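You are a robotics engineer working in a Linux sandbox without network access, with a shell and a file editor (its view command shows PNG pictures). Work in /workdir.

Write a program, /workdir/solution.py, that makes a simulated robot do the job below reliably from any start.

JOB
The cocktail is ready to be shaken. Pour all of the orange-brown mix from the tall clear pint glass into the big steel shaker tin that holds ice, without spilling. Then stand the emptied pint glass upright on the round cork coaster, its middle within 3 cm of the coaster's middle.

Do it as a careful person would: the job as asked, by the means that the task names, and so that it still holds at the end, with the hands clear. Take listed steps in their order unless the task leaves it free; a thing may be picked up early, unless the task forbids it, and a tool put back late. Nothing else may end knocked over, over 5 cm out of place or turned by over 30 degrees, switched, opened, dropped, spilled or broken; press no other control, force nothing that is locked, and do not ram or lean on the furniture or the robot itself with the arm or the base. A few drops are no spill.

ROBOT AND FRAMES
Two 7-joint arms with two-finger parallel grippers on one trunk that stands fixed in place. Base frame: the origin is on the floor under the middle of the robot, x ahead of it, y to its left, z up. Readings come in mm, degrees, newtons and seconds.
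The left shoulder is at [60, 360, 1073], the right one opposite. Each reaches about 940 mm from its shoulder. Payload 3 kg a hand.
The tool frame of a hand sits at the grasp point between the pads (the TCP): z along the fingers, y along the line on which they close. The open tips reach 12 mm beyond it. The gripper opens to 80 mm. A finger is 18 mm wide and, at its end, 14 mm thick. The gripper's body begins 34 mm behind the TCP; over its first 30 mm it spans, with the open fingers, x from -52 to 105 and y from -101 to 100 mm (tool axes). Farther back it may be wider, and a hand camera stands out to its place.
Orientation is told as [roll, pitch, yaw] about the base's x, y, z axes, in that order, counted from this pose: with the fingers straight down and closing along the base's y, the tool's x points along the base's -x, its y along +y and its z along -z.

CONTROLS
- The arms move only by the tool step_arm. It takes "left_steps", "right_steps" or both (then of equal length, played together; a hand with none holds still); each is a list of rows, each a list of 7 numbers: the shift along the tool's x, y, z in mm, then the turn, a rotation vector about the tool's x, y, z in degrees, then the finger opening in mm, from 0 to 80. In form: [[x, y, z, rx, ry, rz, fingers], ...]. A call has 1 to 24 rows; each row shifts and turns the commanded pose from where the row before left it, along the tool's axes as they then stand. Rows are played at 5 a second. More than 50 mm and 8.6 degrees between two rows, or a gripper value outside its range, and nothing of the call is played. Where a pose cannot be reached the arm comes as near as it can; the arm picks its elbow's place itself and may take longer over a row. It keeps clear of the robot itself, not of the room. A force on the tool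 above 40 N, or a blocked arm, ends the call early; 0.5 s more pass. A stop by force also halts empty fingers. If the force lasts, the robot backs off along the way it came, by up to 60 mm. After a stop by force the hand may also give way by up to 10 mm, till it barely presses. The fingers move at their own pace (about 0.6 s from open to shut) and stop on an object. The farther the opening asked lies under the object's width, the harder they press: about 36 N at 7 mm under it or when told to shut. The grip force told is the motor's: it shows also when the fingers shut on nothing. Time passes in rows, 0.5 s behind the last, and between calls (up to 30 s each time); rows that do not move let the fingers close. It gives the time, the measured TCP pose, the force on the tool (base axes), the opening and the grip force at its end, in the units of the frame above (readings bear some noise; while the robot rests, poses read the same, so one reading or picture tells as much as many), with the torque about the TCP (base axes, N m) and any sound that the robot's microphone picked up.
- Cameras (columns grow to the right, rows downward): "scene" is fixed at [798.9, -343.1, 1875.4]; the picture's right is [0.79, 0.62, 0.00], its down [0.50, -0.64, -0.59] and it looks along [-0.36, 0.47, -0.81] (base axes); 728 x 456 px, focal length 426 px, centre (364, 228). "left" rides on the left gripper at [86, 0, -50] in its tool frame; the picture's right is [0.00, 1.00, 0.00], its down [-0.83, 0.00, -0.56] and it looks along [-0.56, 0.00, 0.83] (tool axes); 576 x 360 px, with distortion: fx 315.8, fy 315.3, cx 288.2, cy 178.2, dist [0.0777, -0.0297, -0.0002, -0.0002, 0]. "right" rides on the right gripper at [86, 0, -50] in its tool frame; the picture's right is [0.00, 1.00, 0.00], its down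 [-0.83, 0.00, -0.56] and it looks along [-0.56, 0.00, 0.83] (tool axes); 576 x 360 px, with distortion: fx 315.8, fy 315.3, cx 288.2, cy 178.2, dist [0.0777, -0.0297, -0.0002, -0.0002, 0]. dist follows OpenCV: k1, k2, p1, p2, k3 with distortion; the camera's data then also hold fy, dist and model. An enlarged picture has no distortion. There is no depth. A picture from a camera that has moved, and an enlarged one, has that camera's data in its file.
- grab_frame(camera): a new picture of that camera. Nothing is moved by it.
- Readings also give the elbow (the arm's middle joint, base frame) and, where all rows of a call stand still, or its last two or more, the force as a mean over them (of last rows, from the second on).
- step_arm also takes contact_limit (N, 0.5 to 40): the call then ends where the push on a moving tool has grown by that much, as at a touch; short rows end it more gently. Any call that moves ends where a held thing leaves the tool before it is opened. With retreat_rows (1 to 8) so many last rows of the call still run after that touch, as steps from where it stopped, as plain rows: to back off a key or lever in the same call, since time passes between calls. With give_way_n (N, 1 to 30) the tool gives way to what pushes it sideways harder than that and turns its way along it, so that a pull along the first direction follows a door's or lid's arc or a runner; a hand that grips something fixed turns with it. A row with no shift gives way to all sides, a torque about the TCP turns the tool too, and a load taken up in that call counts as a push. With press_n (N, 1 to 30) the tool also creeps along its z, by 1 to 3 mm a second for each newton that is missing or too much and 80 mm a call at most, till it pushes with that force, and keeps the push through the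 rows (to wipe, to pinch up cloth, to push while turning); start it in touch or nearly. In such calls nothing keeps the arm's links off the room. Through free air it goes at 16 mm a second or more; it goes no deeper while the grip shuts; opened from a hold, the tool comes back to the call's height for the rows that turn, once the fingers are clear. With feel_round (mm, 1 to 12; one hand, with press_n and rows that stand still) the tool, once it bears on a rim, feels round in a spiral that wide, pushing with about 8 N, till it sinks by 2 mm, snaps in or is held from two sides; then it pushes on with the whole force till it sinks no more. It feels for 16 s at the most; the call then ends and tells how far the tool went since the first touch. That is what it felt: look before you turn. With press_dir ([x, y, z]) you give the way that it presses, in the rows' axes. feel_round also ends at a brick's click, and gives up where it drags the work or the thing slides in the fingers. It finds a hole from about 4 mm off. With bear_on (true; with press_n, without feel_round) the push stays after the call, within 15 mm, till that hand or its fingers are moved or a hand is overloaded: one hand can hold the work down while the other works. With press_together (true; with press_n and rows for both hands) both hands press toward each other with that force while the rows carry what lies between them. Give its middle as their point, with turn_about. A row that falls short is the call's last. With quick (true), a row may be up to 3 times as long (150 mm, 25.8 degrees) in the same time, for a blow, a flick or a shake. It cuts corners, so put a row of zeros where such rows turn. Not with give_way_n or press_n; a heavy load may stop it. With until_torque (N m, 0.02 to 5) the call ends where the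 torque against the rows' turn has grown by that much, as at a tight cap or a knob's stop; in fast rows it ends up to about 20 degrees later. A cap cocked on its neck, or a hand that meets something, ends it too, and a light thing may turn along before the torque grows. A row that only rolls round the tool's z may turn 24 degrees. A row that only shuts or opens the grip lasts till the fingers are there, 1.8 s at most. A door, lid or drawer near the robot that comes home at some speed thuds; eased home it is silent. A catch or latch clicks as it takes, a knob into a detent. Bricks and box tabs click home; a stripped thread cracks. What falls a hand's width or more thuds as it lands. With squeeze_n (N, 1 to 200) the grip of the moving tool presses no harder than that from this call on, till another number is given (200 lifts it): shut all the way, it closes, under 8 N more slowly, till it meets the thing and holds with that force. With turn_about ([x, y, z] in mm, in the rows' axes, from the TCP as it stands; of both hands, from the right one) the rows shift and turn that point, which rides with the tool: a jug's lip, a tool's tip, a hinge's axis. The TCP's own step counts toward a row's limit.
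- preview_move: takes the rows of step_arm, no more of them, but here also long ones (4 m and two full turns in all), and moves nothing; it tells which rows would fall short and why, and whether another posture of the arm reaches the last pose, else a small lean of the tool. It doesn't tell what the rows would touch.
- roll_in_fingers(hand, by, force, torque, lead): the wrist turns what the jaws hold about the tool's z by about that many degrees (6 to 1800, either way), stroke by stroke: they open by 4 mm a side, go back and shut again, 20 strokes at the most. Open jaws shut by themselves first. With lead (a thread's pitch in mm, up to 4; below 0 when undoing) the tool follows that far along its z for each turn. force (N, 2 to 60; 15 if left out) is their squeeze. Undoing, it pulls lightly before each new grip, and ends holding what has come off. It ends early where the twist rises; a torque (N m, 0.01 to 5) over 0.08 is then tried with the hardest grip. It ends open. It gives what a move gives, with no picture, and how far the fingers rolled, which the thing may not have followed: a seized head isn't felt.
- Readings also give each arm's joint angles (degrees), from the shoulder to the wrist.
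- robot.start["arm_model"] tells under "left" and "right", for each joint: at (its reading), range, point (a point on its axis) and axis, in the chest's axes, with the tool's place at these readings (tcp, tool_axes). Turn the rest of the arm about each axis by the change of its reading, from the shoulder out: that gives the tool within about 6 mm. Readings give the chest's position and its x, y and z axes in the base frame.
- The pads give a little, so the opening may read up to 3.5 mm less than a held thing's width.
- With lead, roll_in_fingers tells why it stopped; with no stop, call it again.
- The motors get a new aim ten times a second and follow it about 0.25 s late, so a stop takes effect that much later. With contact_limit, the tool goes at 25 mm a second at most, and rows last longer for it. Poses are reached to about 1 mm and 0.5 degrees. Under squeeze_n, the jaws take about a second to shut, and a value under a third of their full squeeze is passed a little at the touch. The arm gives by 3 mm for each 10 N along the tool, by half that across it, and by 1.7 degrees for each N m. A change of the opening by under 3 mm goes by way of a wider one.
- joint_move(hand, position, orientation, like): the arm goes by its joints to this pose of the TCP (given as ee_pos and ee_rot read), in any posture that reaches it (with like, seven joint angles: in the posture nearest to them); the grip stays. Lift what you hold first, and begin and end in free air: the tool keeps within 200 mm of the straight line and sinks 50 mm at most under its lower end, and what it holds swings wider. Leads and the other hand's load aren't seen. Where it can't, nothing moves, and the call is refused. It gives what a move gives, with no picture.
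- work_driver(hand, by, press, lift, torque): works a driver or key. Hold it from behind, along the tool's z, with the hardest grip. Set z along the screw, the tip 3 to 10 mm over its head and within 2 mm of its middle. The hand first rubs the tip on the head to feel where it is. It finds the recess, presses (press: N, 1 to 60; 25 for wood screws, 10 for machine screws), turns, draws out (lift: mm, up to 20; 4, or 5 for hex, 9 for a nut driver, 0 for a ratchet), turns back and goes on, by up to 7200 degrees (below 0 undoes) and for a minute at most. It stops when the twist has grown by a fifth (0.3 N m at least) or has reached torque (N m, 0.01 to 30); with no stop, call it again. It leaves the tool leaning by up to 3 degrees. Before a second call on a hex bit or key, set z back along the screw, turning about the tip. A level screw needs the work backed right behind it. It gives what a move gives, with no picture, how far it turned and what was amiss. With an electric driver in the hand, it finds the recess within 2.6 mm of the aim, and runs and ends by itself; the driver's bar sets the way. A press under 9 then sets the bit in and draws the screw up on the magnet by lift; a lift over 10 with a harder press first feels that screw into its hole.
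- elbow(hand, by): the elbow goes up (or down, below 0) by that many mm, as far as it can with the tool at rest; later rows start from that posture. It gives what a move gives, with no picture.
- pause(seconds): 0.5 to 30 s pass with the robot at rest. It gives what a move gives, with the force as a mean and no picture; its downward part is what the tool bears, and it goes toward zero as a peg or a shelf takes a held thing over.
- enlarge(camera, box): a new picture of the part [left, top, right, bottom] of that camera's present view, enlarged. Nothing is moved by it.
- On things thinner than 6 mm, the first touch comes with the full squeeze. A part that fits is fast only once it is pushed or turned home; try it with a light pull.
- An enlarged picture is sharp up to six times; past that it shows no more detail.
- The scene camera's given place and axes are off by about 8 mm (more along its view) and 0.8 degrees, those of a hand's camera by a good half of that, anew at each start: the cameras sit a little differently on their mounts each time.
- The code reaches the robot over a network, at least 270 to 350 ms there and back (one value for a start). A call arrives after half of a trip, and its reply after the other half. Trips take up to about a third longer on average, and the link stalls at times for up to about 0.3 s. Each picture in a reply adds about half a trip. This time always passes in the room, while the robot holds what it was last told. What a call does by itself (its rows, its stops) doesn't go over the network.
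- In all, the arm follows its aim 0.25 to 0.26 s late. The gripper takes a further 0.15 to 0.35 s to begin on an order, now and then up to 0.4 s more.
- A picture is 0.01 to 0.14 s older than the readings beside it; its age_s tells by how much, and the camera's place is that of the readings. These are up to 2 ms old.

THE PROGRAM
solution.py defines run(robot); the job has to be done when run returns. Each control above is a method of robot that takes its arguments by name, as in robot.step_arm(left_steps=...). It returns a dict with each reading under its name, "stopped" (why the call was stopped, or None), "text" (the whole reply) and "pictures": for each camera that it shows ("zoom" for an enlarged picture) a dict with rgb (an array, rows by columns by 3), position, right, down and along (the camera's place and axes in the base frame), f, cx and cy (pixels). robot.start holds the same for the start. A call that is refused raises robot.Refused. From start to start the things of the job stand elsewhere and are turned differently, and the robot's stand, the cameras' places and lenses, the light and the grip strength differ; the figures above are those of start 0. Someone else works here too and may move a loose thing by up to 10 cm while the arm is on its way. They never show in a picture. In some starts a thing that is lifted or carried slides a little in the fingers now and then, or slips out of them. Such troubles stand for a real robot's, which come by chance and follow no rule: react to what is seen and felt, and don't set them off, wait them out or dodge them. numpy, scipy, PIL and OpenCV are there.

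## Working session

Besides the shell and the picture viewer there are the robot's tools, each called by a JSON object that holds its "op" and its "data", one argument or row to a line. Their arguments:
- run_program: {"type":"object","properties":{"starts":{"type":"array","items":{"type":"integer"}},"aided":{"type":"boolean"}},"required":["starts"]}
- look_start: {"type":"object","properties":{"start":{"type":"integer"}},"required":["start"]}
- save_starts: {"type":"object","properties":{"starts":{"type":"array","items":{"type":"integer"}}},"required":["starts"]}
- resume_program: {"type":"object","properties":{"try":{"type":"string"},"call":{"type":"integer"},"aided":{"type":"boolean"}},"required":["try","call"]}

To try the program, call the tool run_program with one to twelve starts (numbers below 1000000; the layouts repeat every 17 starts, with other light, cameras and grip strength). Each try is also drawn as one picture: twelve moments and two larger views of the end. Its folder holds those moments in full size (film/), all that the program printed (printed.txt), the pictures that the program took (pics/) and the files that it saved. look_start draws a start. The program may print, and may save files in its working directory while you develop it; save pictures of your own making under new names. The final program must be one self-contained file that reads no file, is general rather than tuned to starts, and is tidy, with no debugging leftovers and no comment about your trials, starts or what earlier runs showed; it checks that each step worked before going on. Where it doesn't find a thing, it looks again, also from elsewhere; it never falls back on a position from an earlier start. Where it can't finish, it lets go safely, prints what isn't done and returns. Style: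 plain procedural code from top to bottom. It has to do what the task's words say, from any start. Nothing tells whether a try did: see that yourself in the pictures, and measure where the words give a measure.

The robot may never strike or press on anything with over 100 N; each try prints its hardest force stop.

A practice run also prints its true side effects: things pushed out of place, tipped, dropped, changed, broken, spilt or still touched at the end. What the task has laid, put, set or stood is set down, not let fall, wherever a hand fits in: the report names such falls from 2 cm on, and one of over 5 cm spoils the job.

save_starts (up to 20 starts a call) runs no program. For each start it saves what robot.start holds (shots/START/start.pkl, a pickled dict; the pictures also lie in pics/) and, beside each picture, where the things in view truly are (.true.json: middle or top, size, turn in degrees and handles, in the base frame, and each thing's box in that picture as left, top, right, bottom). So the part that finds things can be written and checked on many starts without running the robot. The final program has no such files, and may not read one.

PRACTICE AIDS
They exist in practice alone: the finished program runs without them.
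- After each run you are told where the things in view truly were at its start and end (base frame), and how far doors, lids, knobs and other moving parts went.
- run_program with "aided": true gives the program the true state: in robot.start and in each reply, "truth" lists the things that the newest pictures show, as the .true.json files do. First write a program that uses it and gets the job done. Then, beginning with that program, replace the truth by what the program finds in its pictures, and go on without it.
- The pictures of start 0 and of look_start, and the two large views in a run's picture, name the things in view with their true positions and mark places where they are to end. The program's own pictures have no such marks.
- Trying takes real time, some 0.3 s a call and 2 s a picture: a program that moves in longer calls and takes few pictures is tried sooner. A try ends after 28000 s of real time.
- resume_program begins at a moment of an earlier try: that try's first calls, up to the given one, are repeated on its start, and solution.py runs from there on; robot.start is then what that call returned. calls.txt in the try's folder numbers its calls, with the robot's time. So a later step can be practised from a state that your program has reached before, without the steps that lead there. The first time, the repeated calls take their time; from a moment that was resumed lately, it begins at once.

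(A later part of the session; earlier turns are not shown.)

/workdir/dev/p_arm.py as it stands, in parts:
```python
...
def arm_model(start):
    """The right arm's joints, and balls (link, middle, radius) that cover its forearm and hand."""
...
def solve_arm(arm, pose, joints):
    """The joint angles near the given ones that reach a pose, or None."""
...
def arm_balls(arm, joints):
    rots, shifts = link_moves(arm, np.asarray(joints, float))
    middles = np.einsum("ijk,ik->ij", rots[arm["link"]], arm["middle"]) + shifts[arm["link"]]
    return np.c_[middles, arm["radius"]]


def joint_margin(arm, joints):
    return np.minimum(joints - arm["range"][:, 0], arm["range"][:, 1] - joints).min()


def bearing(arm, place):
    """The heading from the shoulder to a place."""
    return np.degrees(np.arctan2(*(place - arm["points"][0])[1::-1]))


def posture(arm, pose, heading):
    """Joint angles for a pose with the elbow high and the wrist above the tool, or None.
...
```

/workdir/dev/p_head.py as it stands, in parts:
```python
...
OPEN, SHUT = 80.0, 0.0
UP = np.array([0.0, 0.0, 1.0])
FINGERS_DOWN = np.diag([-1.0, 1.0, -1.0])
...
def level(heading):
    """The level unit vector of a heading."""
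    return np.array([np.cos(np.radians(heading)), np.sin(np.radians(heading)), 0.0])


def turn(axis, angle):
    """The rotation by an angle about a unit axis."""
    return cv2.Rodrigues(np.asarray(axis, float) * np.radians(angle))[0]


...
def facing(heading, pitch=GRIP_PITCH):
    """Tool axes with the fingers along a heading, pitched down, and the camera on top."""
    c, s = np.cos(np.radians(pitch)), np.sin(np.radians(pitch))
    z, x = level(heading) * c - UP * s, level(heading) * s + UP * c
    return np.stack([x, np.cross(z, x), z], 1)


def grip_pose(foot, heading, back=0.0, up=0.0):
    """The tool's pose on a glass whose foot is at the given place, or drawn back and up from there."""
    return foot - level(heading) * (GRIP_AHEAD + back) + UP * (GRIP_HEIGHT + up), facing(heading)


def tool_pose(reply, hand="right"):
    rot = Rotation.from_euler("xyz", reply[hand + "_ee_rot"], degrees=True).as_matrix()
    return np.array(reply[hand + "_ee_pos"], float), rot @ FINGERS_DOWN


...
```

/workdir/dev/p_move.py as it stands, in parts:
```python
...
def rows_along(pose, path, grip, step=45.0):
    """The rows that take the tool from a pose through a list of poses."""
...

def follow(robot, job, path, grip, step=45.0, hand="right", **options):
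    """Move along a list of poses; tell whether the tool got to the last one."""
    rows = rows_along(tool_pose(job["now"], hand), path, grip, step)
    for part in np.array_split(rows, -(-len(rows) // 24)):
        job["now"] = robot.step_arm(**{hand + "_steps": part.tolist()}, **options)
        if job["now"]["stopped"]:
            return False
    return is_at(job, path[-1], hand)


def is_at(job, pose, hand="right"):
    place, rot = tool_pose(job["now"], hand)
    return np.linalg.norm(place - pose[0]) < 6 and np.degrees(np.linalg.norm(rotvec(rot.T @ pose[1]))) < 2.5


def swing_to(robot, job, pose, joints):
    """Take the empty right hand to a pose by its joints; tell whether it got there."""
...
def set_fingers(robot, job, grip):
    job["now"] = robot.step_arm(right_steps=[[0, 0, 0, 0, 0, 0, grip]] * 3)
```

View /workdir/dev/v.png

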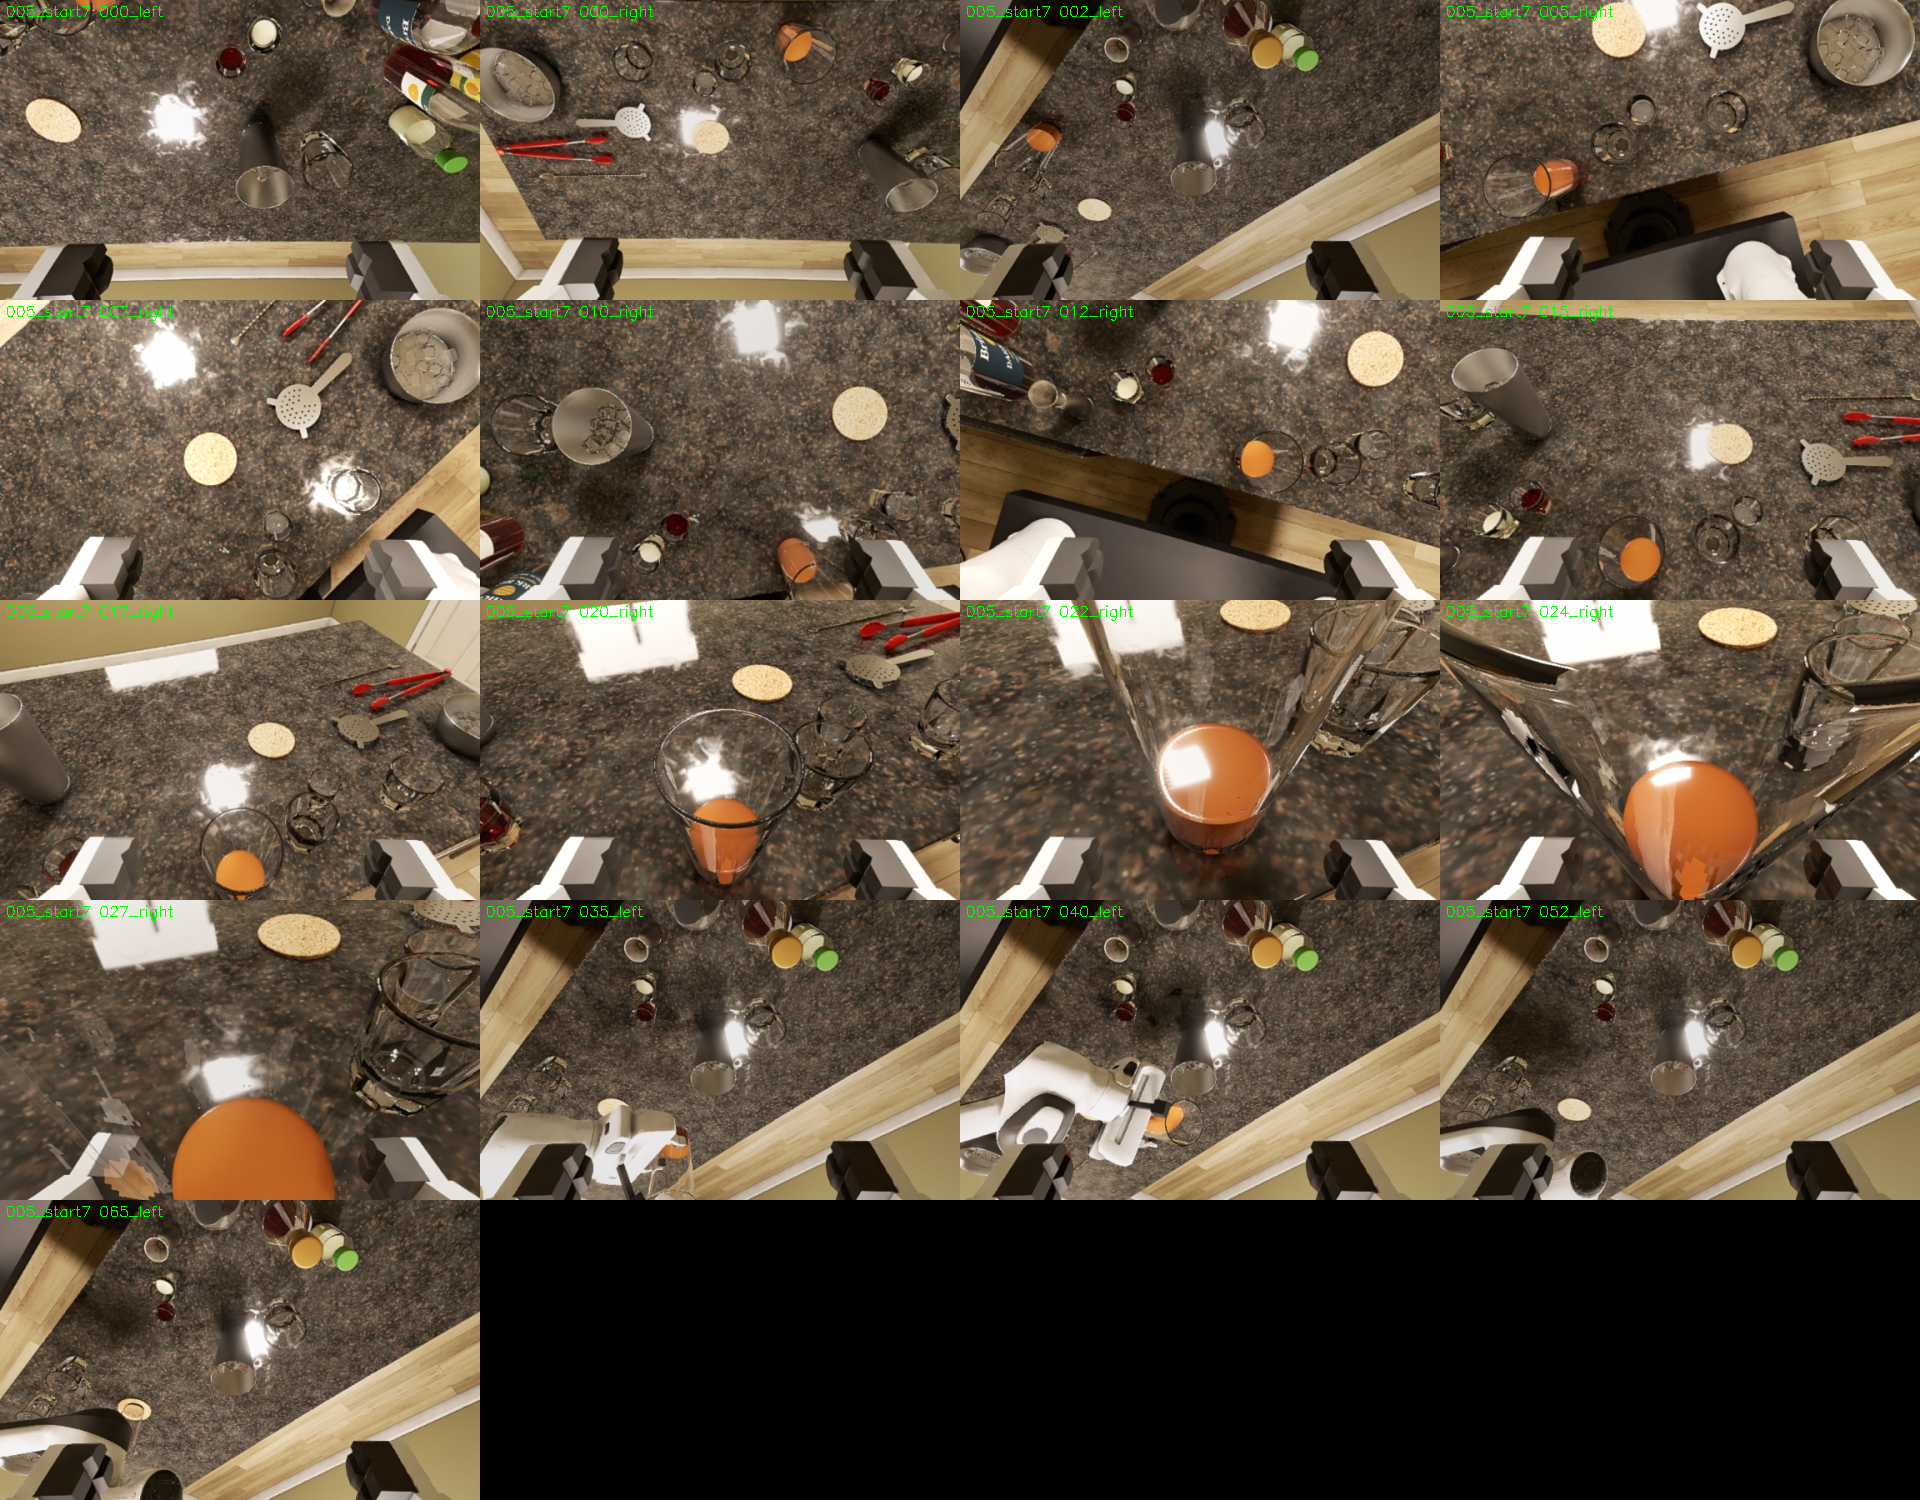

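```bash
cd /workdir; python3 - <<'E'
s=open('dev/p_move.py').read()
a=s.index('def follow(');b=s.index('def is_at')
s=s[:a]+'''def follow(robot, job, path, grip, step=45.0, hand="right", **options):
    """Move along a list of poses; tell whether the tool got to the last one."""
    rows = rows_along(job[hand], path, grip, step)
    for part in np.array_split(rows, -(-len(rows) // 24)):
        job["now"] = robot.step_arm(**{hand + "_steps": part.tolist()}, **options)
        if job["now"]["stopped"]:
            break
    arrived = not job["now"]["stopped"] and is_at(job, path[-1], hand)
    job[hand] = path[-1] if arrived else tool_pose(job["now"], hand)
    return arrived


'''+s[b:]
s=s.replace('''        return False
    return is_at(job, pose)
''','''        return False
    job["right"] = tool_pose(job["now"])
    return is_at(job, pose)
''')
open('dev/p_move.py','w').write(s)
E
cat > dev/e5.py <<'E'
import pickle
CL=np.array([(434,-156,37,79),(481,-211,27,66),(438,-345,37,79),(466,214,27,66),(505,161,27,66),(412,298,22,122),(430,428,42,263),(530,478,37,306),(690,335,48,100),(675,215,48,178),(450,-620,90,70)],float)
def clear(S,cl):
    dr=np.maximum(0,np.hypot(S[:,None,0]-cl[:,0],S[:,None,1]-cl[:,1])-cl[:,2]);dz=np.maximum(0,S[:,None,2]-910-cl[:,3])
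    return min((np.hypot(dr,dz)-S[:,None,3]).min(),(S[:10,2]-S[:10,3]).min()-910)
TR={};LOG=[];TXT=open('log.txt','w')
def say(*a): print(*a,file=TXT,flush=True)
def note(r,tag=''):
    for t in r.get('truth') or []:
        if t['name'] in('pint mixing glass','coaster','steel shaker tin'):
            if t['name'] in TR and np.linalg.norm(np.array(t['centre'])-TR[t['name']])>12 and not (t['name'][0]=='p' and t['centre'][2]>986) and tag not in('set','back'): print('MOVED',tag,t['name'],t['centre'],TR[t['name']])
            TR[t['name']]=np.array(t['centre'],float)
def snap(robot,job,cam,tag,box=None):
    z=robot.grab_frame(camera=cam) if box is None else robot.enlarge(camera=cam,box=box);note(z,tag);r=job['now']
    LOG.append(dict(tag=tag,cam=cam,pic=z['pictures'][cam if box is None else 'zoom'],now={k:v for k,v in r.items() if k not in('pictures',)},truth=dict(TR),all=z.get('truth'),aim=job['right']))
    say(tag,r['time_s'],r['right_ee_pos'],'err',(r['right_ee_pos']-job['right'][0]).round(1),'gap',r['right_finger_gap'],'F',r['right_force'],'q',r['right_joint angles'],r['stopped'],[(t['centre'],t['tilt']) for t in z.get('truth') or [] if t['name'][0]=='p'])
def best_heading(arm,foot,cl,swings):
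    out=[]
    for s in swings:
        h=bearing(arm,foot)+s;q=q0=posture(arm,grip_pose(foot,h),h);c=45;m=25
        for b,u in((0,0),(50,0),(65,105),(70,260),(0,205)):
            if q is not None: q=solve_arm(arm,grip_pose(foot,h,b,u),q)
            if q is not None: c=min(c,clear(arm_balls(arm,q),cl));m=min(m,joint_margin(arm,q))
        if q is None or posture(arm,grip_pose(foot,h,70,260),h) is None: continue
        out.append((c+m*.3-(15 if s<180 else 0),s,h))
    say('best',max(out));return max(out)[1:]
def carry(robot,job,arm,foot0,h0,foot1,h1):
    s0=(h0-bearing(arm,foot0))%360;s1=(h1-bearing(arm,foot1))%360
    pts=[(foot0,s0),(foot1,s1)]
    if (s0<180)!=(s1<180):
        hub=np.array([420,-200,foot0[2]]);pts=[(foot0,s0),(hub,np.clip(s0,70,290)),(hub,np.clip(s1,70,290)),(foot1,s1)]
    path=[]
    for (a,sa),(b,sb) in zip(pts,pts[1:]):
        n=int(max(np.linalg.norm(b-a)/25,abs(sb-sa)/6))+2
        for t in np.linspace(0,1,n)[1:]:
            p=a+(b-a)*t;path.append(grip_pose(p,bearing(arm,p)+sa+(sb-sa)*t))
    must(follow(robot,job,path,SHUT),'carry',job)
class Bad(Exception): pass
def must(ok,what,job):
    if not ok: print('FAILED',what,job['now']['stopped'],job['now']['right_ee_pos'],job['now']['right_finger_gap']);raise Bad
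def run(robot):
    job={'now':robot.start,'right':tool_pose(robot.start),'left':tool_pose(robot.start,'left')}
    try: run1(robot,job)
    except Bad: snap(robot,job,'right','bad');snap(robot,job,'scene','bad')
    finally: pickle.dump(dict(start={k:v for k,v in robot.start.items()},log=LOG),open('log.pkl','wb'))
def watch(robot,job,arm,T):
    h=bearing(arm,T)+328-90;R=turn(UP,h)@FINGERS_DOWN
    must(follow(robot,job,[(np.r_[T[:2],1490]-level(h)*170-R@[86,0,-50],R)],OPEN,hand='left'),'watch',job)
def run1(robot,job):
    note(robot.start);arm=arm_model(robot.start)
    F=lambda path,grip,step=45.,what='',**k:must(follow(robot,job,path,grip,step,**k),what,job)
    F([(np.array([470,520,1470.]),turn(UP,-40)@FINGERS_DOWN)],OPEN,hand='left',what='park')
    snap(robot,job,'left','park')
    for i,(x,y,h,p) in enumerate([(400,-260,-15,56),(620,-260,-45,56),(620,60,-10,56),(430,220,25,50),(380,20,15,56),(360,-100,0,28)]):
        R=facing(h,p);pose=(np.array([x,y,1430.])-R@[86,0,-50],R)
        if i==0: ok=swing_to(robot,job,pose,posture(arm,pose,h))
        else: ok=follow(robot,job,[pose],OPEN)
        if not ok: print('survey short',i)
        snap(robot,job,'right','survey%d %s'%(i,ok))
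    T=TR['steel shaker tin'].copy();cl=CL.copy();cl[:,:2]+=T[:2]-[675,215]
    watch(robot,job,arm,T);snap(robot,job,'left','watch')
    for attempt in range(3):
        G=np.r_[TR['pint mixing glass'][:2],910]
        s,h=best_heading(arm,G,cl,range(25,340,5))
        pose=grip_pose(G,h,70,260);must(swing_to(robot,job,pose,posture(arm,pose,h)),'high',job);snap(robot,job,'right','high')
        moved=lambda:np.linalg.norm(TR['pint mixing glass'][:2]-G[:2])>3
        if moved(): continue
        F([grip_pose(G,h,65,105)],OPEN,what='hover');snap(robot,job,'right','hover')
        if not moved():
            F([grip_pose(G,h,50,60),grip_pose(G,h,50,0)],OPEN,20,'low');snap(robot,job,'right','low')
        if not moved():
            F([grip_pose(G,h,22,0)],OPEN,10,'near');snap(robot,job,'right','near')
        if not moved(): break
        F([grip_pose(G,h,50,job['right'][0][2]-976),grip_pose(G,h,70,260)],OPEN,30,'away')
    F([grip_pose(G,h)],OPEN,6,'in');snap(robot,job,'right','in')
    set_fingers(robot,job,SHUT);gap=job['now']['right_finger_gap'];gaps=[gap]
    F([grip_pose(G,h,0,20)],SHUT,8,'lift');snap(robot,job,'right','lifted');gaps.append(job['now']['right_finger_gap'])
    F([grip_pose(G,h,0,205)],SHUT,25,'up');snap(robot,job,'right','up');gaps.append(job['now']['right_finger_gap'])
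    def pp(phi):
        R=facing(hp);l=level(hp+90);lip=R.T@(level(hp)*10+l*43.5+[0,0,81])
        Rp=turn(np.cross(UP,l),phi)@R
        d=np.interp(phi,[0,30,62],[100,65,20]);H=np.interp(phi,[0,45,75,100],[70,50,24,16])
        return np.array([T[0],T[1],1088+H])-l*d-level(hp)*4-Rp@lip,Rp
    foot=G+UP*205
    for attempt in range(3):
        T=TR['steel shaker tin'].copy();hp=bearing(arm,T)+328
        ready=pp(0)[0]+level(hp)*10;ready[2]=1115
        carry(robot,job,arm,foot,h,ready,hp);foot,h=ready,hp
        snap(robot,job,'left','tin');snap(robot,job,'right','tin')
        if np.linalg.norm(T-TR['steel shaker tin'])<3: break
    gaps.append(job['now']['right_finger_gap'])
    F([pp(0)],SHUT,25,'ready');snap(robot,job,'left','ready')
    F([pp(a) for a in range(4,61,4)],SHUT,what='tilt');snap(robot,job,'left','tilt60');gaps.append(job['now']['right_finger_gap'])
    F([pp(a) for a in [64,70,78,86,94,102,110,118,126,132,135]],SHUT,what='pour')
    job['now']=robot.pause(seconds=2);snap(robot,job,'left','poured');gaps.append(job['now']['right_finger_gap'])
    F([pp(a) for a in range(132,-1,-6)]+[grip_pose(foot,h)],SHUT,what='back');snap(robot,job,'right','upright');snap(robot,job,'left','upright');gaps.append(job['now']['right_finger_gap'])
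    for attempt in range(3):
        C=np.r_[TR['coaster'][:2],916];s,hc=best_heading(arm,C,cl,range(25,340,5))
        moved=lambda:np.linalg.norm(TR['coaster'][:2]-C[:2])>3
        carry(robot,job,arm,foot,h,C+UP*200,hc);foot,h=C+UP*200,hc;snap(robot,job,'right','over');snap(robot,job,'scene','over')
        if moved(): continue
        F([grip_pose(C,h,0,25)],SHUT,25,'overlow');snap(robot,job,'right','overlow')
        if not moved(): break
        F([grip_pose(foot,h)],SHUT,25)
    gaps.append(job['now']['right_finger_gap']);print('gaps',gaps)
    follow(robot,job,[grip_pose(C,h,0,-20)],SHUT,4,contact_limit=3);snap(robot,job,'right','set')
    set_fingers(robot,job,OPEN)
    p,R=job['right']
    F([(p-level(h)*50,R)],OPEN,10,'back');snap(robot,job,'right','back')
    F([grip_pose(C,h,65,105)],OPEN,25,'check');snap(robot,job,'right','check')
    F([grip_pose(C,h,65,260)],OPEN,what='end');snap(robot,job,'left','end')
E
cat dev/p_head.py dev/p_arm.py dev/p_move.py dev/e5.py > solution.py; python3 -c "import ast;ast.parse(open('solution.py').read())"
```

```text
(no output)
```

{"op": "run_program", "data": {
  "starts": [3,4,5,6,8,9,11,12,13,15,16,17],
  "aided": true
}}

```text
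start 3: the program ran to its end; ended at 26 s after 17 calls; force stops 0; side effects: none; picture: runs/006_start3/film.png
truly, at the start (base frame, mm): pint mixing glass middle [660.0, 104.0, 983.0], turned -63.0 degrees; steel shaker tin middle [675.0, 265.0, 999.0], turned 90.0 degrees; coaster middle [607.0, -216.0, 913.0], turned -109.0 degrees; bottle cap middle [430.0, 478.0, 1163.0], turned 68.0 degrees; bottle cap middle [530.0, 528.0, 1206.0], turned 60.0 degrees
truly, at the end (base frame, mm): pint mixing glass middle [660.0, 104.0, 983.0], turned -63.0 degrees; steel shaker tin middle [675.0, 265.0, 999.0], turned 90.0 degrees; coaster middle [607.0, -216.0, 913.0], turned -109.0 degrees; bottle cap middle [530.0, 528.0, 1206.0], turned 60.0 degrees; bottle cap middle [430.0, 478.0, 1163.0], turned 68.0 degrees; bottle cap middle [415.0, 588.0, 1136.0], turned 75.0 degrees; bottle cap middle [540.0, 650.0, 1116.0], turned 70.0 degrees; small rocks glass middle [434.0, -106.0, 949.0], turned 102.0 degrees; syrup shot glass middle [481.0, -161.0, 943.0], turned 62.0 degrees; bottle cap middle [640.0, 565.0, 1061.0], turned 65.0 degrees; red bitter bottle middle [530.0, 528.0, 1061.0], turned 60.0 degrees; small rocks glass middle [438.0, -295.0, 949.0], turned 120.0 degrees
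FAILED watch None [363.5, -100.2, 1332.1] 80.2

start 4: the program ran to its end; ended at 25 s after 17 calls; force stops 0; side effects: none; picture: runs/006_start4/film.png
truly, at the start (base frame, mm): pint mixing glass middle [399.0, 75.0, 983.0], turned -43.0 degrees; steel shaker tin middle [625.0, 265.0, 999.0], turned 90.0 degrees; coaster middle [639.0, -24.0, 913.0], turned 137.0 degrees; bottle cap middle [380.0, 478.0, 1163.0], turned 68.0 degrees; bottle cap middle [480.0, 528.0, 1206.0], turned 60.0 degrees; bottle cap middle [365.0, 588.0, 1136.0], turned 75.0 degrees; syrup shot glass middle [431.0, -161.0, 943.0], turned 62.0 degrees; small rocks glass middle [384.0, -106.0, 949.0], turned 102.0 degrees; ice cube middle [617.0, 270.0, 1049.0], turned 173.0 degrees; ice cube middle [597.0, 265.0, 1034.0], turned -155.0 degrees; ice cube middle [607.0, 242.0, 1040.0], turned -134.0 degrees; ice cube middle [609.0, 291.0, 1034.0], turned 122.0 degrees; tall dark rum bottle middle [380.0, 478.0, 1040.0], turned 68.0 degrees
truly, at the end (base frame, mm): pint mixing glass middle [399.0, 75.0, 983.0], turned -43.0 degrees; steel shaker tin middle [625.0, 265.0, 999.0], turned 90.0 degrees; coaster middle [639.0, -24.0, 913.0], turned 137.0 degrees; bottle cap middle [480.0, 528.0, 1206.0], turned 60.0 degrees; bottle cap middle [380.0, 478.0, 1163.0], turned 68.0 degrees; small rocks glass middle [384.0, -106.0, 949.0], turned 102.0 degrees; syrup shot glass middle [431.0, -161.0, 943.0], turned 62.0 degrees; ice cube middle [617.0, 270.0, 1049.0], turned 173.0 degrees; ice cube middle [609.0, 291.0, 1034.0], turned 122.0 degrees; bottle cap middle [590.0, 565.0, 1061.0], turned 65.0 degrees; bottle cap middle [365.0, 588.0, 1136.0], turned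 75.0 degrees; ice cube middle [597.0, 265.0, 1034.0], turned -155.0 degrees; ice cube middle [607.0, 242.0, 1040.0], turned -134.0 degrees; bottle cap middle [490.0, 650.0, 1116.0], turned 70.0 degrees; ice cube middle [631.0, 269.0, 1029.0], turned 40.0 degrees; small rocks glass middle [388.0, -295.0, 949.0], turned 120.0 degrees
FAILED watch None [363.1, -102.2, 1330.1] 80.1

start 5: the program ran to its end; ended at 26 s after 17 calls; force stops 0; side effects: none; picture: runs/006_start5/film.png
truly, at the start (base frame, mm): pint mixing glass middle [701.0, 15.0, 983.0], turned -95.0 degrees; steel shaker tin middle [725.0, 215.0, 999.0], turned 90.0 degrees; coaster middle [733.0, -125.0, 913.0], turned 156.0 degrees; bottle cap middle [480.0, 428.0, 1163.0], turned 68.0 degrees; small rocks glass middle [484.0, -156.0, 949.0], turned 102.0 degrees; bottle cap middle [580.0, 478.0, 1206.0], turned 60.0 degrees; syrup shot glass middle [531.0, -211.0, 943.0], turned 62.0 degrees
truly, at the end (base frame, mm): pint mixing glass middle [701.0, 15.0, 983.0], turned -95.0 degrees; steel shaker tin middle [725.0, 215.0, 999.0], turned 90.0 degrees; coaster middle [733.0, -125.0, 913.0], turned 156.0 degrees; bottle cap middle [580.0, 478.0, 1206.0], turned 60.0 degrees; bottle cap middle [480.0, 428.0, 1163.0], turned 68.0 degrees; bottle cap middle [465.0, 538.0, 1136.0], turned 75.0 degrees; bottle cap middle [590.0, 600.0, 1116.0], turned 70.0 degrees; small rocks glass middle [484.0, -156.0, 949.0], turned 102.0 degrees; bottle cap middle [690.0, 515.0, 1061.0], turned 65.0 degrees; red bitter bottle middle [580.0, 478.0, 1061.0], turned 60.0 degrees; syrup shot glass middle [531.0, -211.0, 943.0], turned 62.0 degrees
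FAILED watch None [362.5, -99.7, 1330.8] 80.0

start 6: the program ran to its end; ended at 29 s after 17 calls; force stops 0; side effects: none; picture: runs/006_start6/film.png
truly, at the start (base frame, mm): pint mixing glass middle [447.0, 50.0, 983.0], turned -173.0 degrees; steel shaker tin middle [675.0, 215.0, 999.0], turned 90.0 degrees; coaster middle [612.0, -123.0, 913.0], turned -18.0 degrees; bottle cap middle [430.0, 428.0, 1163.0], turned 68.0 degrees; bottle cap middle [530.0, 478.0, 1206.0], turned 60.0 degrees; bottle cap middle [415.0, 538.0, 1136.0], turned 75.0 degrees
truly, at the end (base frame, mm): pint mixing glass middle [447.0, 50.0, 983.0], turned -173.0 degrees; steel shaker tin middle [675.0, 215.0, 999.0], turned 90.0 degrees; coaster middle [612.0, -123.0, 913.0], turned -18.0 degrees; bottle cap middle [530.0, 478.0, 1206.0], turned 60.0 degrees; bottle cap middle [430.0, 428.0, 1163.0], turned 68.0 degrees; bottle cap middle [415.0, 538.0, 1136.0], turned 75.0 degrees; bottle cap middle [540.0, 600.0, 1116.0], turned 70.0 degrees; small rocks glass middle [434.0, -156.0, 949.0], turned 102.0 degrees; bottle cap middle [640.0, 515.0, 1061.0], turned 65.0 degrees; syrup shot glass middle [481.0, -211.0, 943.0], turned 62.0 degrees; red bitter bottle middle [530.0, 478.0, 1061.0], turned 60.0 degrees
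FAILED watch None [365.1, -99.1, 1330.7] 80.3

start 8: the program ran to its end; ended at 25 s after 17 calls; force stops 0; side effects: none; picture: runs/006_start8/film.png
truly, at the start (base frame, mm): pint mixing glass middle [522.0, -34.0, 983.0], turned -101.0 degrees; steel shaker tin middle [675.0, 215.0, 999.0], turned 90.0 degrees; coaster middle [599.0, -193.0, 913.0], turned -117.0 degrees; bottle cap middle [430.0, 428.0, 1163.0], turned 68.0 degrees
truly, at the end (base frame, mm): pint mixing glass middle [522.0, -34.0, 983.0], turned -101.0 degrees; steel shaker tin middle [675.0, 215.0, 999.0], turned 90.0 degrees; coaster middle [599.0, -193.0, 913.0], turned -117.0 degrees; bottle cap middle [530.0, 478.0, 1206.0], turned 60.0 degrees; bottle cap middle [430.0, 428.0, 1163.0], turned 68.0 degrees; bottle cap middle [415.0, 538.0, 1136.0], turned 75.0 degrees; bottle cap middle [540.0, 600.0, 1116.0], turned 70.0 degrees; small rocks glass middle [434.0, -156.0, 949.0], turned 102.0 degrees; bottle cap middle [640.0, 515.0, 1061.0], turned 65.0 degrees; syrup shot glass middle [481.0, -211.0, 943.0], turned 62.0 degrees; red bitter bottle middle [530.0, 478.0, 1061.0], turned 60.0 degrees
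FAILED watch None [366.3, -100.1, 1331.5] 79.9

start 9: the program ran to its end; ended at 27 s after 17 calls; force stops 0; side effects: none; picture: runs/006_start9/film.png
truly, at the start (base frame, mm): pint mixing glass middle [437.0, 42.0, 983.0], turned 34.0 degrees; steel shaker tin middle [675.0, 215.0, 999.0], turned 90.0 degrees; coaster middle [595.0, 26.0, 913.0], turned 34.0 degrees; bottle cap middle [430.0, 428.0, 1163.0], turned 68.0 degrees; bottle cap middle [530.0, 478.0, 1206.0], turned 60.0 degrees; bottle cap middle [415.0, 538.0, 1136.0], turned 75.0 degrees
truly, at the end (base frame, mm): pint mixing glass middle [437.0, 42.0, 983.0], turned 34.0 degrees; steel shaker tin middle [675.0, 215.0, 999.0], turned 90.0 degrees; coaster middle [595.0, 26.0, 913.0], turned 34.0 degrees; bottle cap middle [530.0, 478.0, 1206.0], turned 60.0 degrees; bottle cap middle [430.0, 428.0, 1163.0], turned 68.0 degrees; bottle cap middle [415.0, 538.0, 1136.0], turned 75.0 degrees; bottle cap middle [540.0, 600.0, 1116.0], turned 70.0 degrees; small rocks glass middle [434.0, -156.0, 949.0], turned 102.0 degrees; bottle cap middle [640.0, 515.0, 1061.0], turned 65.0 degrees; syrup shot glass middle [481.0, -211.0, 943.0], turned 62.0 degrees; red bitter bottle middle [530.0, 478.0, 1061.0], turned 60.0 degrees
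FAILED watch None [364.3, -102.2, 1330.5] 79.7

start 11: the program ran to its end; ended at 24 s after 17 calls; force stops 0; side effects: none; picture: runs/006_start11/film.png
truly, at the start (base frame, mm): pint mixing glass middle [459.0, 52.0, 983.0], turned -13.0 degrees; steel shaker tin middle [725.0, 165.0, 999.0], turned 90.0 degrees; coaster middle [700.0, -144.0, 913.0], turned -119.0 degrees; bottle cap middle [480.0, 378.0, 1163.0], turned 68.0 degrees; small rocks glass middle [484.0, -206.0, 949.0], turned 102.0 degrees; syrup shot glass middle [531.0, -261.0, 943.0], turned 62.0 degrees
truly, at the end (base frame, mm): pint mixing glass middle [459.0, 52.0, 983.0], turned -13.0 degrees; steel shaker tin middle [725.0, 165.0, 999.0], turned 90.0 degrees; coaster middle [700.0, -144.0, 913.0], turned -119.0 degrees; bottle cap middle [580.0, 428.0, 1206.0], turned 60.0 degrees; bottle cap middle [480.0, 378.0, 1163.0], turned 68.0 degrees; bottle cap middle [465.0, 488.0, 1136.0], turned 75.0 degrees; bottle cap middle [590.0, 550.0, 1116.0], turned 70.0 degrees; bottle cap middle [690.0, 465.0, 1061.0], turned 65.0 degrees; small rocks glass middle [484.0, -206.0, 949.0], turned 102.0 degrees; red bitter bottle middle [580.0, 428.0, 1061.0], turned 60.0 degrees
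FAILED watch None [362.4, -98.9, 1330.2] 79.8

start 12: the program ran to its end; ended at 27 s after 17 calls; force stops 0; side effects: none; picture: runs/006_start12/film.png
truly, at the start (base frame, mm): pint mixing glass middle [632.0, 38.0, 983.0], turned -144.0 degrees; steel shaker tin middle [675.0, 215.0, 999.0], turned 90.0 degrees; coaster middle [602.0, -216.0, 913.0], turned -47.0 degrees; bottle cap middle [430.0, 428.0, 1163.0], turned 68.0 degrees; syrup shot glass middle [481.0, -211.0, 943.0], turned 62.0 degrees
truly, at the end (base frame, mm): pint mixing glass middle [632.0, 38.0, 983.0], turned -144.0 degrees; steel shaker tin middle [675.0, 215.0, 999.0], turned 90.0 degrees; coaster middle [602.0, -216.0, 913.0], turned -47.0 degrees; bottle cap middle [530.0, 478.0, 1206.0], turned 60.0 degrees; bottle cap middle [430.0, 428.0, 1163.0], turned 68.0 degrees; bottle cap middle [415.0, 538.0, 1136.0], turned 75.0 degrees; bottle cap middle [540.0, 600.0, 1116.0], turned 70.0 degrees; small rocks glass middle [434.0, -156.0, 949.0], turned 102.0 degrees; bottle cap middle [640.0, 515.0, 1061.0], turned 65.0 degrees; syrup shot glass middle [481.0, -211.0, 943.0], turned 62.0 degrees; red bitter bottle middle [530.0, 478.0, 1061.0], turned 60.0 degrees
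FAILED watch None [364.3, -99.2, 1329.2] 79.8

start 13: the program ran to its end; ended at 24 s after 17 calls; force stops 0; side effects: none; picture: runs/006_start13/film.png
truly, at the start (base frame, mm): pint mixing glass middle [433.0, 33.0, 983.0], turned -75.0 degrees; steel shaker tin middle [725.0, 265.0, 999.0], turned 90.0 degrees; coaster middle [606.0, 47.0, 913.0], turned 38.0 degrees; bottle cap middle [480.0, 478.0, 1163.0], turned 68.0 degrees; bottle cap middle [580.0, 528.0, 1206.0], turned 60.0 degrees; small rocks glass middle [484.0, -106.0, 949.0], turned 102.0 degrees
truly, at the end (base frame, mm): pint mixing glass middle [433.0, 33.0, 983.0], turned -75.0 degrees; steel shaker tin middle [725.0, 265.0, 999.0], turned 90.0 degrees; coaster middle [606.0, 47.0, 913.0], turned 38.0 degrees; bottle cap middle [580.0, 528.0, 1206.0], turned 60.0 degrees; bottle cap middle [480.0, 478.0, 1163.0], turned 68.0 degrees; bottle cap middle [465.0, 588.0, 1136.0], turned 75.0 degrees; bottle cap middle [590.0, 650.0, 1116.0], turned 70.0 degrees; small rocks glass middle [484.0, -106.0, 949.0], turned 102.0 degrees; syrup shot glass middle [531.0, -161.0, 943.0], turned 62.0 degrees; bottle cap middle [690.0, 565.0, 1061.0], turned 65.0 degrees; red bitter bottle middle [580.0, 528.0, 1061.0], turned 60.0 degrees
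FAILED watch None [364.2, -96.9, 1331.1] 80.0

start 15: the program ran to its end; ended at 26 s after 17 calls; force stops 0; side effects: none; picture: runs/006_start15/film.png
truly, at the start (base frame, mm): pint mixing glass middle [524.0, -33.0, 983.0], turned -88.0 degrees; steel shaker tin middle [725.0, 215.0, 999.0], turned 90.0 degrees; coaster middle [716.0, -143.0, 913.0], turned 33.0 degrees; small rocks glass middle [484.0, -156.0, 949.0], turned 102.0 degrees; bottle cap middle [480.0, 428.0, 1163.0], turned 68.0 degrees
truly, at the end (base frame, mm): pint mixing glass middle [524.0, -33.0, 983.0], turned -88.0 degrees; steel shaker tin middle [725.0, 215.0, 999.0], turned 90.0 degrees; coaster middle [716.0, -143.0, 913.0], turned 33.0 degrees; bottle cap middle [580.0, 478.0, 1206.0], turned 60.0 degrees; bottle cap middle [480.0, 428.0, 1163.0], turned 68.0 degrees; bottle cap middle [465.0, 538.0, 1136.0], turned 75.0 degrees; bottle cap middle [590.0, 600.0, 1116.0], turned 70.0 degrees; small rocks glass middle [484.0, -156.0, 949.0], turned 102.0 degrees; bottle cap middle [690.0, 515.0, 1061.0], turned 65.0 degrees; red bitter bottle middle [580.0, 478.0, 1061.0], turned 60.0 degrees; syrup shot glass middle [531.0, -211.0, 943.0], turned 62.0 degrees
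survey short 2
survey short 3
FAILED watch None [364.8, -99.4, 1331.0] 80.2

start 16: the program ran to its end; ended at 25 s after 17 calls; force stops 0; side effects: none; picture: runs/006_start16/film.png
truly, at the start (base frame, mm): pint mixing glass middle [528.0, 37.0, 983.0], turned -131.0 degrees; steel shaker tin middle [625.0, 215.0, 999.0], turned 90.0 degrees; coaster middle [609.0, -254.0, 913.0], turned -72.0 degrees; bottle cap middle [480.0, 478.0, 1206.0], turned 60.0 degrees; bottle cap middle [380.0, 428.0, 1163.0], turned 68.0 degrees; ice cube middle [617.0, 219.0, 1049.0], turned 173.0 degrees; ice cube middle [607.0, 192.0, 1040.0], turned -134.0 degrees; ice cube middle [597.0, 215.0, 1034.0], turned -155.0 degrees; ice cube middle [609.0, 240.0, 1034.0], turned 122.0 degrees; ice cube middle [631.0, 219.0, 1029.0], turned 40.0 degrees; bottle cap middle [365.0, 538.0, 1136.0], turned 75.0 degrees; ice cube middle [651.0, 218.0, 1019.0], turned 52.0 degrees; ice cube middle [625.0, 214.0, 1007.0], turned 43.0 degrees; ice cube middle [638.0, 239.0, 1009.0], turned 69.0 degrees; ice cube middle [639.0, 193.0, 1008.0], turned -48.0 degrees; red bitter bottle middle [480.0, 478.0, 1061.0], turned 60.0 degrees
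truly, at the end (base frame, mm): pint mixing glass middle [528.0, 37.0, 983.0], turned -131.0 degrees; steel shaker tin middle [625.0, 215.0, 999.0], turned 90.0 degrees; coaster middle [609.0, -254.0, 913.0], turned -72.0 degrees; bottle cap middle [480.0, 478.0, 1206.0], turned 60.0 degrees; bottle cap middle [380.0, 428.0, 1163.0], turned 68.0 degrees; small rocks glass middle [384.0, -156.0, 949.0], turned 102.0 degrees; syrup shot glass middle [431.0, -211.0, 943.0], turned 62.0 degrees; ice cube middle [617.0, 219.0, 1049.0], turned 173.0 degrees; bottle cap middle [590.0, 515.0, 1061.0], turned 65.0 degrees; bottle cap middle [365.0, 538.0, 1136.0], turned 75.0 degrees; bottle cap middle [490.0, 600.0, 1116.0], turned 70.0 degrees; ice cube middle [609.0, 240.0, 1034.0], turned 122.0 degrees; ice cube middle [597.0, 215.0, 1034.0], turned -155.0 degrees; ice cube middle [607.0, 192.0, 1040.0], turned -134.0 degrees; ice cube middle [631.0, 219.0, 1029.0], turned 40.0 degrees; red bitter bottle middle [480.0, 478.0, 1061.0], turned 60.0 degrees
FAILED watch None [364.9, -100.1, 1330.2] 80.0

start 17: the program ran to its end; ended at 24 s after 17 calls; force stops 0; side effects: none; picture: runs/006_start17/film.png
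truly, at the start (base frame, mm): pint mixing glass middle [449.0, -24.0, 983.0], turned 57.0 degrees; steel shaker tin middle [675.0, 215.0, 999.0], turned 90.0 degrees; coaster middle [637.0, -85.0, 913.0], turned 76.0 degrees; bottle cap middle [430.0, 428.0, 1163.0], turned 68.0 degrees; bottle cap middle [530.0, 478.0, 1206.0], turned 60.0 degrees; ice cube middle [667.0, 219.0, 1049.0], turned 173.0 degrees; ice cube middle [657.0, 192.0, 1040.0], turned -134.0 degrees; ice cube middle [659.0, 240.0, 1034.0], turned 122.0 degrees; ice cube middle [681.0, 219.0, 1029.0], turned 40.0 degrees; ice cube middle [701.0, 218.0, 1019.0], turned 52.0 degrees; ice cube middle [688.0, 239.0, 1009.0], turned 69.0 degrees; ice cube middle [689.0, 193.0, 1008.0], turned -48.0 degrees; bottle cap middle [415.0, 538.0, 1136.0], turned 75.0 degrees; steel jigger middle [412.0, 297.0, 971.0], turned 90.0 degrees; red bitter shot glass middle [505.0, 161.0, 943.0], turned 82.0 degrees; lime shot glass middle [466.0, 214.0, 943.0], turned 60.0 degrees
truly, at the end (base frame, mm): pint mixing glass middle [449.0, -24.0, 983.0], turned 57.0 degrees; steel shaker tin middle [675.0, 215.0, 999.0], turned 90.0 degrees; coaster middle [637.0, -85.0, 913.0], turned 76.0 degrees; bottle cap middle [530.0, 478.0, 1206.0], turned 60.0 degrees; bottle cap middle [430.0, 428.0, 1163.0], turned 68.0 degrees; bottle cap middle [415.0, 538.0, 1136.0], turned 75.0 degrees; bottle cap middle [540.0, 600.0, 1116.0], turned 70.0 degrees; small rocks glass middle [434.0, -156.0, 949.0], turned 102.0 degrees; bottle cap middle [640.0, 515.0, 1061.0], turned 65.0 degrees; syrup shot glass middle [481.0, -211.0, 943.0], turned 62.0 degrees; red bitter bottle middle [530.0, 478.0, 1061.0], turned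 60.0 degrees
FAILED watch None [366.2, -99.5, 1330.2] 80.2
```

```bash
cd /workdir; cat > dev/t5.py <<'E'
for f in ('head','arm','move'): exec(open(f'dev/p_{f}.py').read())
import pickle
np.set_printoptions(linewidth=200,suppress=True,precision=1)
for s in (3,4,11,15):
    D=pickle.load(open(f'runs/006_start{s}/log.pkl','rb'));arm=arm_model(D['start'])
    l=D['log'][-1];T=l['truth']['steel shaker tin'];h=bearing(arm,T)+328-90;R=turn(UP,h)@FINGERS_DOWN
    print(s,np.r_[T[:2],1490]-level(h)*170-R@[86,0,-50],h-360,l['now']['left_ee_pos'],l['now']['left_ee_rot'],l['now']['left_joint angles'])
    print(l['now']['text'][-400:])
print(D['start']['arm_model']['left']['range'])
D=pickle.load(open(f'runs/006_start15/log.pkl','rb'))
for l in D['log']: print(l['tag'],l['now']['right_ee_pos'],l['now']['right_ee_rot'],l['now']['right_joint angles'],l['now']['stopped'],l['now']['text'][-200:] if 'False' in l['tag'] else '')
E
python3 dev/t5.py; cat runs/006_start3/log.txt | cut -c1-220
```

```text
3 [ 655.4  346.7 1440. ] -76.53787274514701 [554.2, 438.3, 1457.0] [0.4, -0.1, -56.9] [4.9, 21.0, -29.4, 27.6, 13.8, 132.7, -70.2]
9.9]
right_force: [-1.6, -0.3, 1.1]
right_torque: [0.02, -0.03, -0.01]
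right_finger_gap: 80.2
right_gripper_force: 0.0
right_joint angles: [38.7, -50.1, 10.9, 142.5, -46.4, 49.7, -112.2]
right_elbow: [-99.4, -467.7, 1335.1]
left joints allow a turn about the tool's z of: [140.0, -190.0]
chest position: [0.0, 0.1, 1073.0]
chest axes: [[1.0, -0.0001, 0.0001], [0.0001, 1.0, 0.0], [-0.0001, 0.0, 1.0]]
4 [ 602.   345.8 1440. ] -74.10853634624033 [574.8, 379.0, 1444.8] [0.0, 0.0, -67.4] [4.5, 22.5, -15.1, 26.0, 7.8, 131.9, -71.7]
79.7]
right_force: [0.3, 0.1, 0.2]
right_torque: [0.02, -0.01, -0.01]
right_finger_gap: 80.1
right_gripper_force: 0.1
right_joint angles: [38.9, -50.4, 10.7, 143.0, -47.0, 49.7, -111.9]
right_elbow: [-96.1, -469.1, 1334.6]
left joints allow a turn about the tool's z of: [140.0, -190.0]
chest position: [-0.0, 0.0, 1073.1]
chest axes: [[1.0, -0.0001, 0.0001], [0.0001, 1.0, 0.0], [-0.0001, 0.0, 1.0]]
11 [ 715.8  248.5 1440. ] -83.7129089225885 [549.9, 426.0, 1459.7] [0.1, -0.2, -54.4] [5.8, 23.5, -34.9, 22.7, 19.5, 135.9, -67.0]
9.7]
right_force: [0.0, 1.2, -0.3]
right_torque: [-0.01, 0.01, 0.05]
right_finger_gap: 79.8
right_gripper_force: 0.1
right_joint angles: [38.8, -50.0, 11.2, 142.6, -46.9, 49.9, -111.6]
right_elbow: [-98.1, -468.3, 1339.7]
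left joints allow a turn about the tool's z of: [140.0, -190.0]
chest position: [-0.3, -0.2, 1072.9]
chest axes: [[1.0, 0.0, 0.0001], [0.0, 1.0, 0.0001], [-0.0001, -0.0001, 1.0]]
15 [ 712.1  298.  1440. ] -81.1562156576046 [544.5, 447.7, 1461.7] [0.2, -0.1, -52.9] [6.2, 20.8, -34.9, 27.5, 16.5, 133.8, -68.3]
 61.7, 179.5]
right_force: [0.3, -0.9, -0.4]
right_torque: [0.02, 0.04, 0.0]
right_finger_gap: 80.2
right_gripper_force: 0.1
right_joint angles: [39.0, -49.6, 10.8, 142.2, -46.9, 50.1, -111.4]
right_elbow: [-99.4, -465.7, 1341.2]
left joints allow a turn about the tool's z of: [140.0, -190.0]
chest position: [-0.0, 0.0, 1072.9]
chest axes: [[1.0, 0.0, 0.0], [0.0, 1.0, 0.0001], [0.0, -0.0001, 1.0]]
[[-164.0, 164.0], [-99.0, 99.0], [-164.0, 164.0], [6.0, 174.0], [-164.0, 164.0], [-33.0, 179.0], [-209.0, 119.0]]
park [449.3, -183.1, 1380.6] [0.0, 0.0, 0.0] [12.4, -15.8, 9.2, 89.1, 2.6, 106.5, 22.0] None 
survey0 True [358.3, -248.8, 1340.3] [0.2, 34.2, 165.3] [45.0, -54.5, -4.3, 132.4, -32.0, 82.6, -124.7] None 
survey1 True [589.7, -231.0, 1339.4] [0.1, 33.5, 134.7] [34.6, -9.4, -9.1, 96.7, -33.3, 81.9, -107.5] None 
survey2 False [577.7, 61.7, 1344.1] [-0.1, 33.8, 169.9] [43.7, 11.2, 3.5, 72.6, -29.2, 77.8, -121.3] None 59.4, -258.0, 1369.1]
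right joints allow a turn about the tool's z of: [240.0, -90.0]
chest position: [-0.0, -0.1, 1072.9]
chest axes: [[1.0, -0.0001, 0.0], [0.0001, 1.0, 0.0002], [0.0, -0.0002, 1.0]]
survey3 False [398.9, 212.1, 1333.8] [0.1, 40.1, -154.8] [51.3, 2.7, 14.0, 89.2, -29.8, 59.0, -131.1] None 102.9, -274.0, 1383.4]
right joints allow a turn about the tool's z of: [250.0, -70.0]
chest position: [0.1, -0.1, 1072.9]
chest axes: [[1.0, 0.0, -0.0001], [0.0, 1.0, 0.0002], [0.0001, -0.0002, 1.0]]
survey4 True [336.1, 9.6, 1342.0] [-0.5, 34.1, -165.5] [52.8, -30.3, 6.5, 118.5, -21.3, 67.4, -131.4] None 
survey5 True [364.5, -99.9, 1331.3] [-0.6, 61.9, 179.4] [39.0, -49.7, 10.8, 142.3, -46.9, 50.1, -111.4] None 
bad [364.8, -99.4, 1331.0] [-0.5, 61.7, 179.5] [39.0, -49.6, 10.8, 142.2, -46.9, 50.1, -111.4] None 
bad [364.8, -99.4, 1331.0] [-0.5, 61.7, 179.5] [39.0, -49.6, 10.8, 142.2, -46.9, 50.1, -111.4] None 
park 2.7 [386.7, -137.5, 1436.3] err [0.2 0.1 0. ] gap 80.2 F [-0.1, 0.3, -0.7] q [14.6, -15.5, 14.3, 78.6, 4.2, 116.3, 30.2] None [([660.0, 104.0, 983.0], 0)]
survey0 True 7.9 [358.0, -248.3, 1340.1] err [0. 0. 0.] gap 80.2 F [-0.4, 0.0, 0.0] q [44.4, -54.4, -4.0, 132.4, -31.5, 82.5, -124.6] None [([660.0, 104.0, 983.0], 0)]
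survey1 True 11.2 [590.4, -229.1, 1342.7] err [1.  0.3 2.2] gap 80.2 F [0.0, -0.4, 0.9] q [34.0, -9.6, -8.5, 96.8, -33.5, 81.3, -107.9] None [([660.0, 104.0, 983.0], 0)]
survey2 True 14.7 [577.6, 68.0, 1341.6] err [0.3 0.5 1.1] gap 80.2 F [-0.7, 0.1, 0.1] q [43.5, 11.8, 4.3, 72.3, -29.8, 77.5, -120.8] None [([660.0, 104.0, 983.0], 0)]
survey3 True 17.4 [397.4, 207.2, 1339.3] err [-2.   1.5  2.9] gap 80.2 F [-1.1, 0.4, 0.2] q [50.5, 1.8, 14.5, 89.6, -28.8, 59.2, -132.1] None [([660.0, 104.0, 983.0], 0)]
survey4 True 20.5 [338.9, 10.0, 1343.0] err [0.8 1.2 2.5] gap 80.2 F [-0.5, 0.1, 0.4] q [52.6, -29.9, 6.4, 118.0, -21.0, 67.3, -132.6] None [([660.0, 104.0, 983.0], 0)]
survey5 True 22.8 [363.6, -100.9, 1332.2] err [-0.2 -0.9  1.6] gap 80.2 F [0.2, -0.2, -0.1] q [38.7, -50.1, 10.9, 142.5, -46.4, 49.7, -112.3] None [([660.0, 104.0, 983.0], 0)]
bad 25.1 [363.5, -100.2, 1332.1] err [-0.3 -0.2  1.5] gap 80.2 F [-1.6, -0.3, 1.1] q [38.7, -50.1, 10.9, 142.5, -46.4, 49.7, -112.2] None [([660.0, 104.0, 983.0], 0)]
bad 25.1 [363.5, -100.2, 1332.1] err [-0.3 -0.2  1.5] gap 80.2 F [-1.6, -0.3, 1.1] q [38.7, -50.1, 10.9, 142.5, -46.4, 49.7, -112.2] None [([660.0, 104.0, 983.0], 0)]
```

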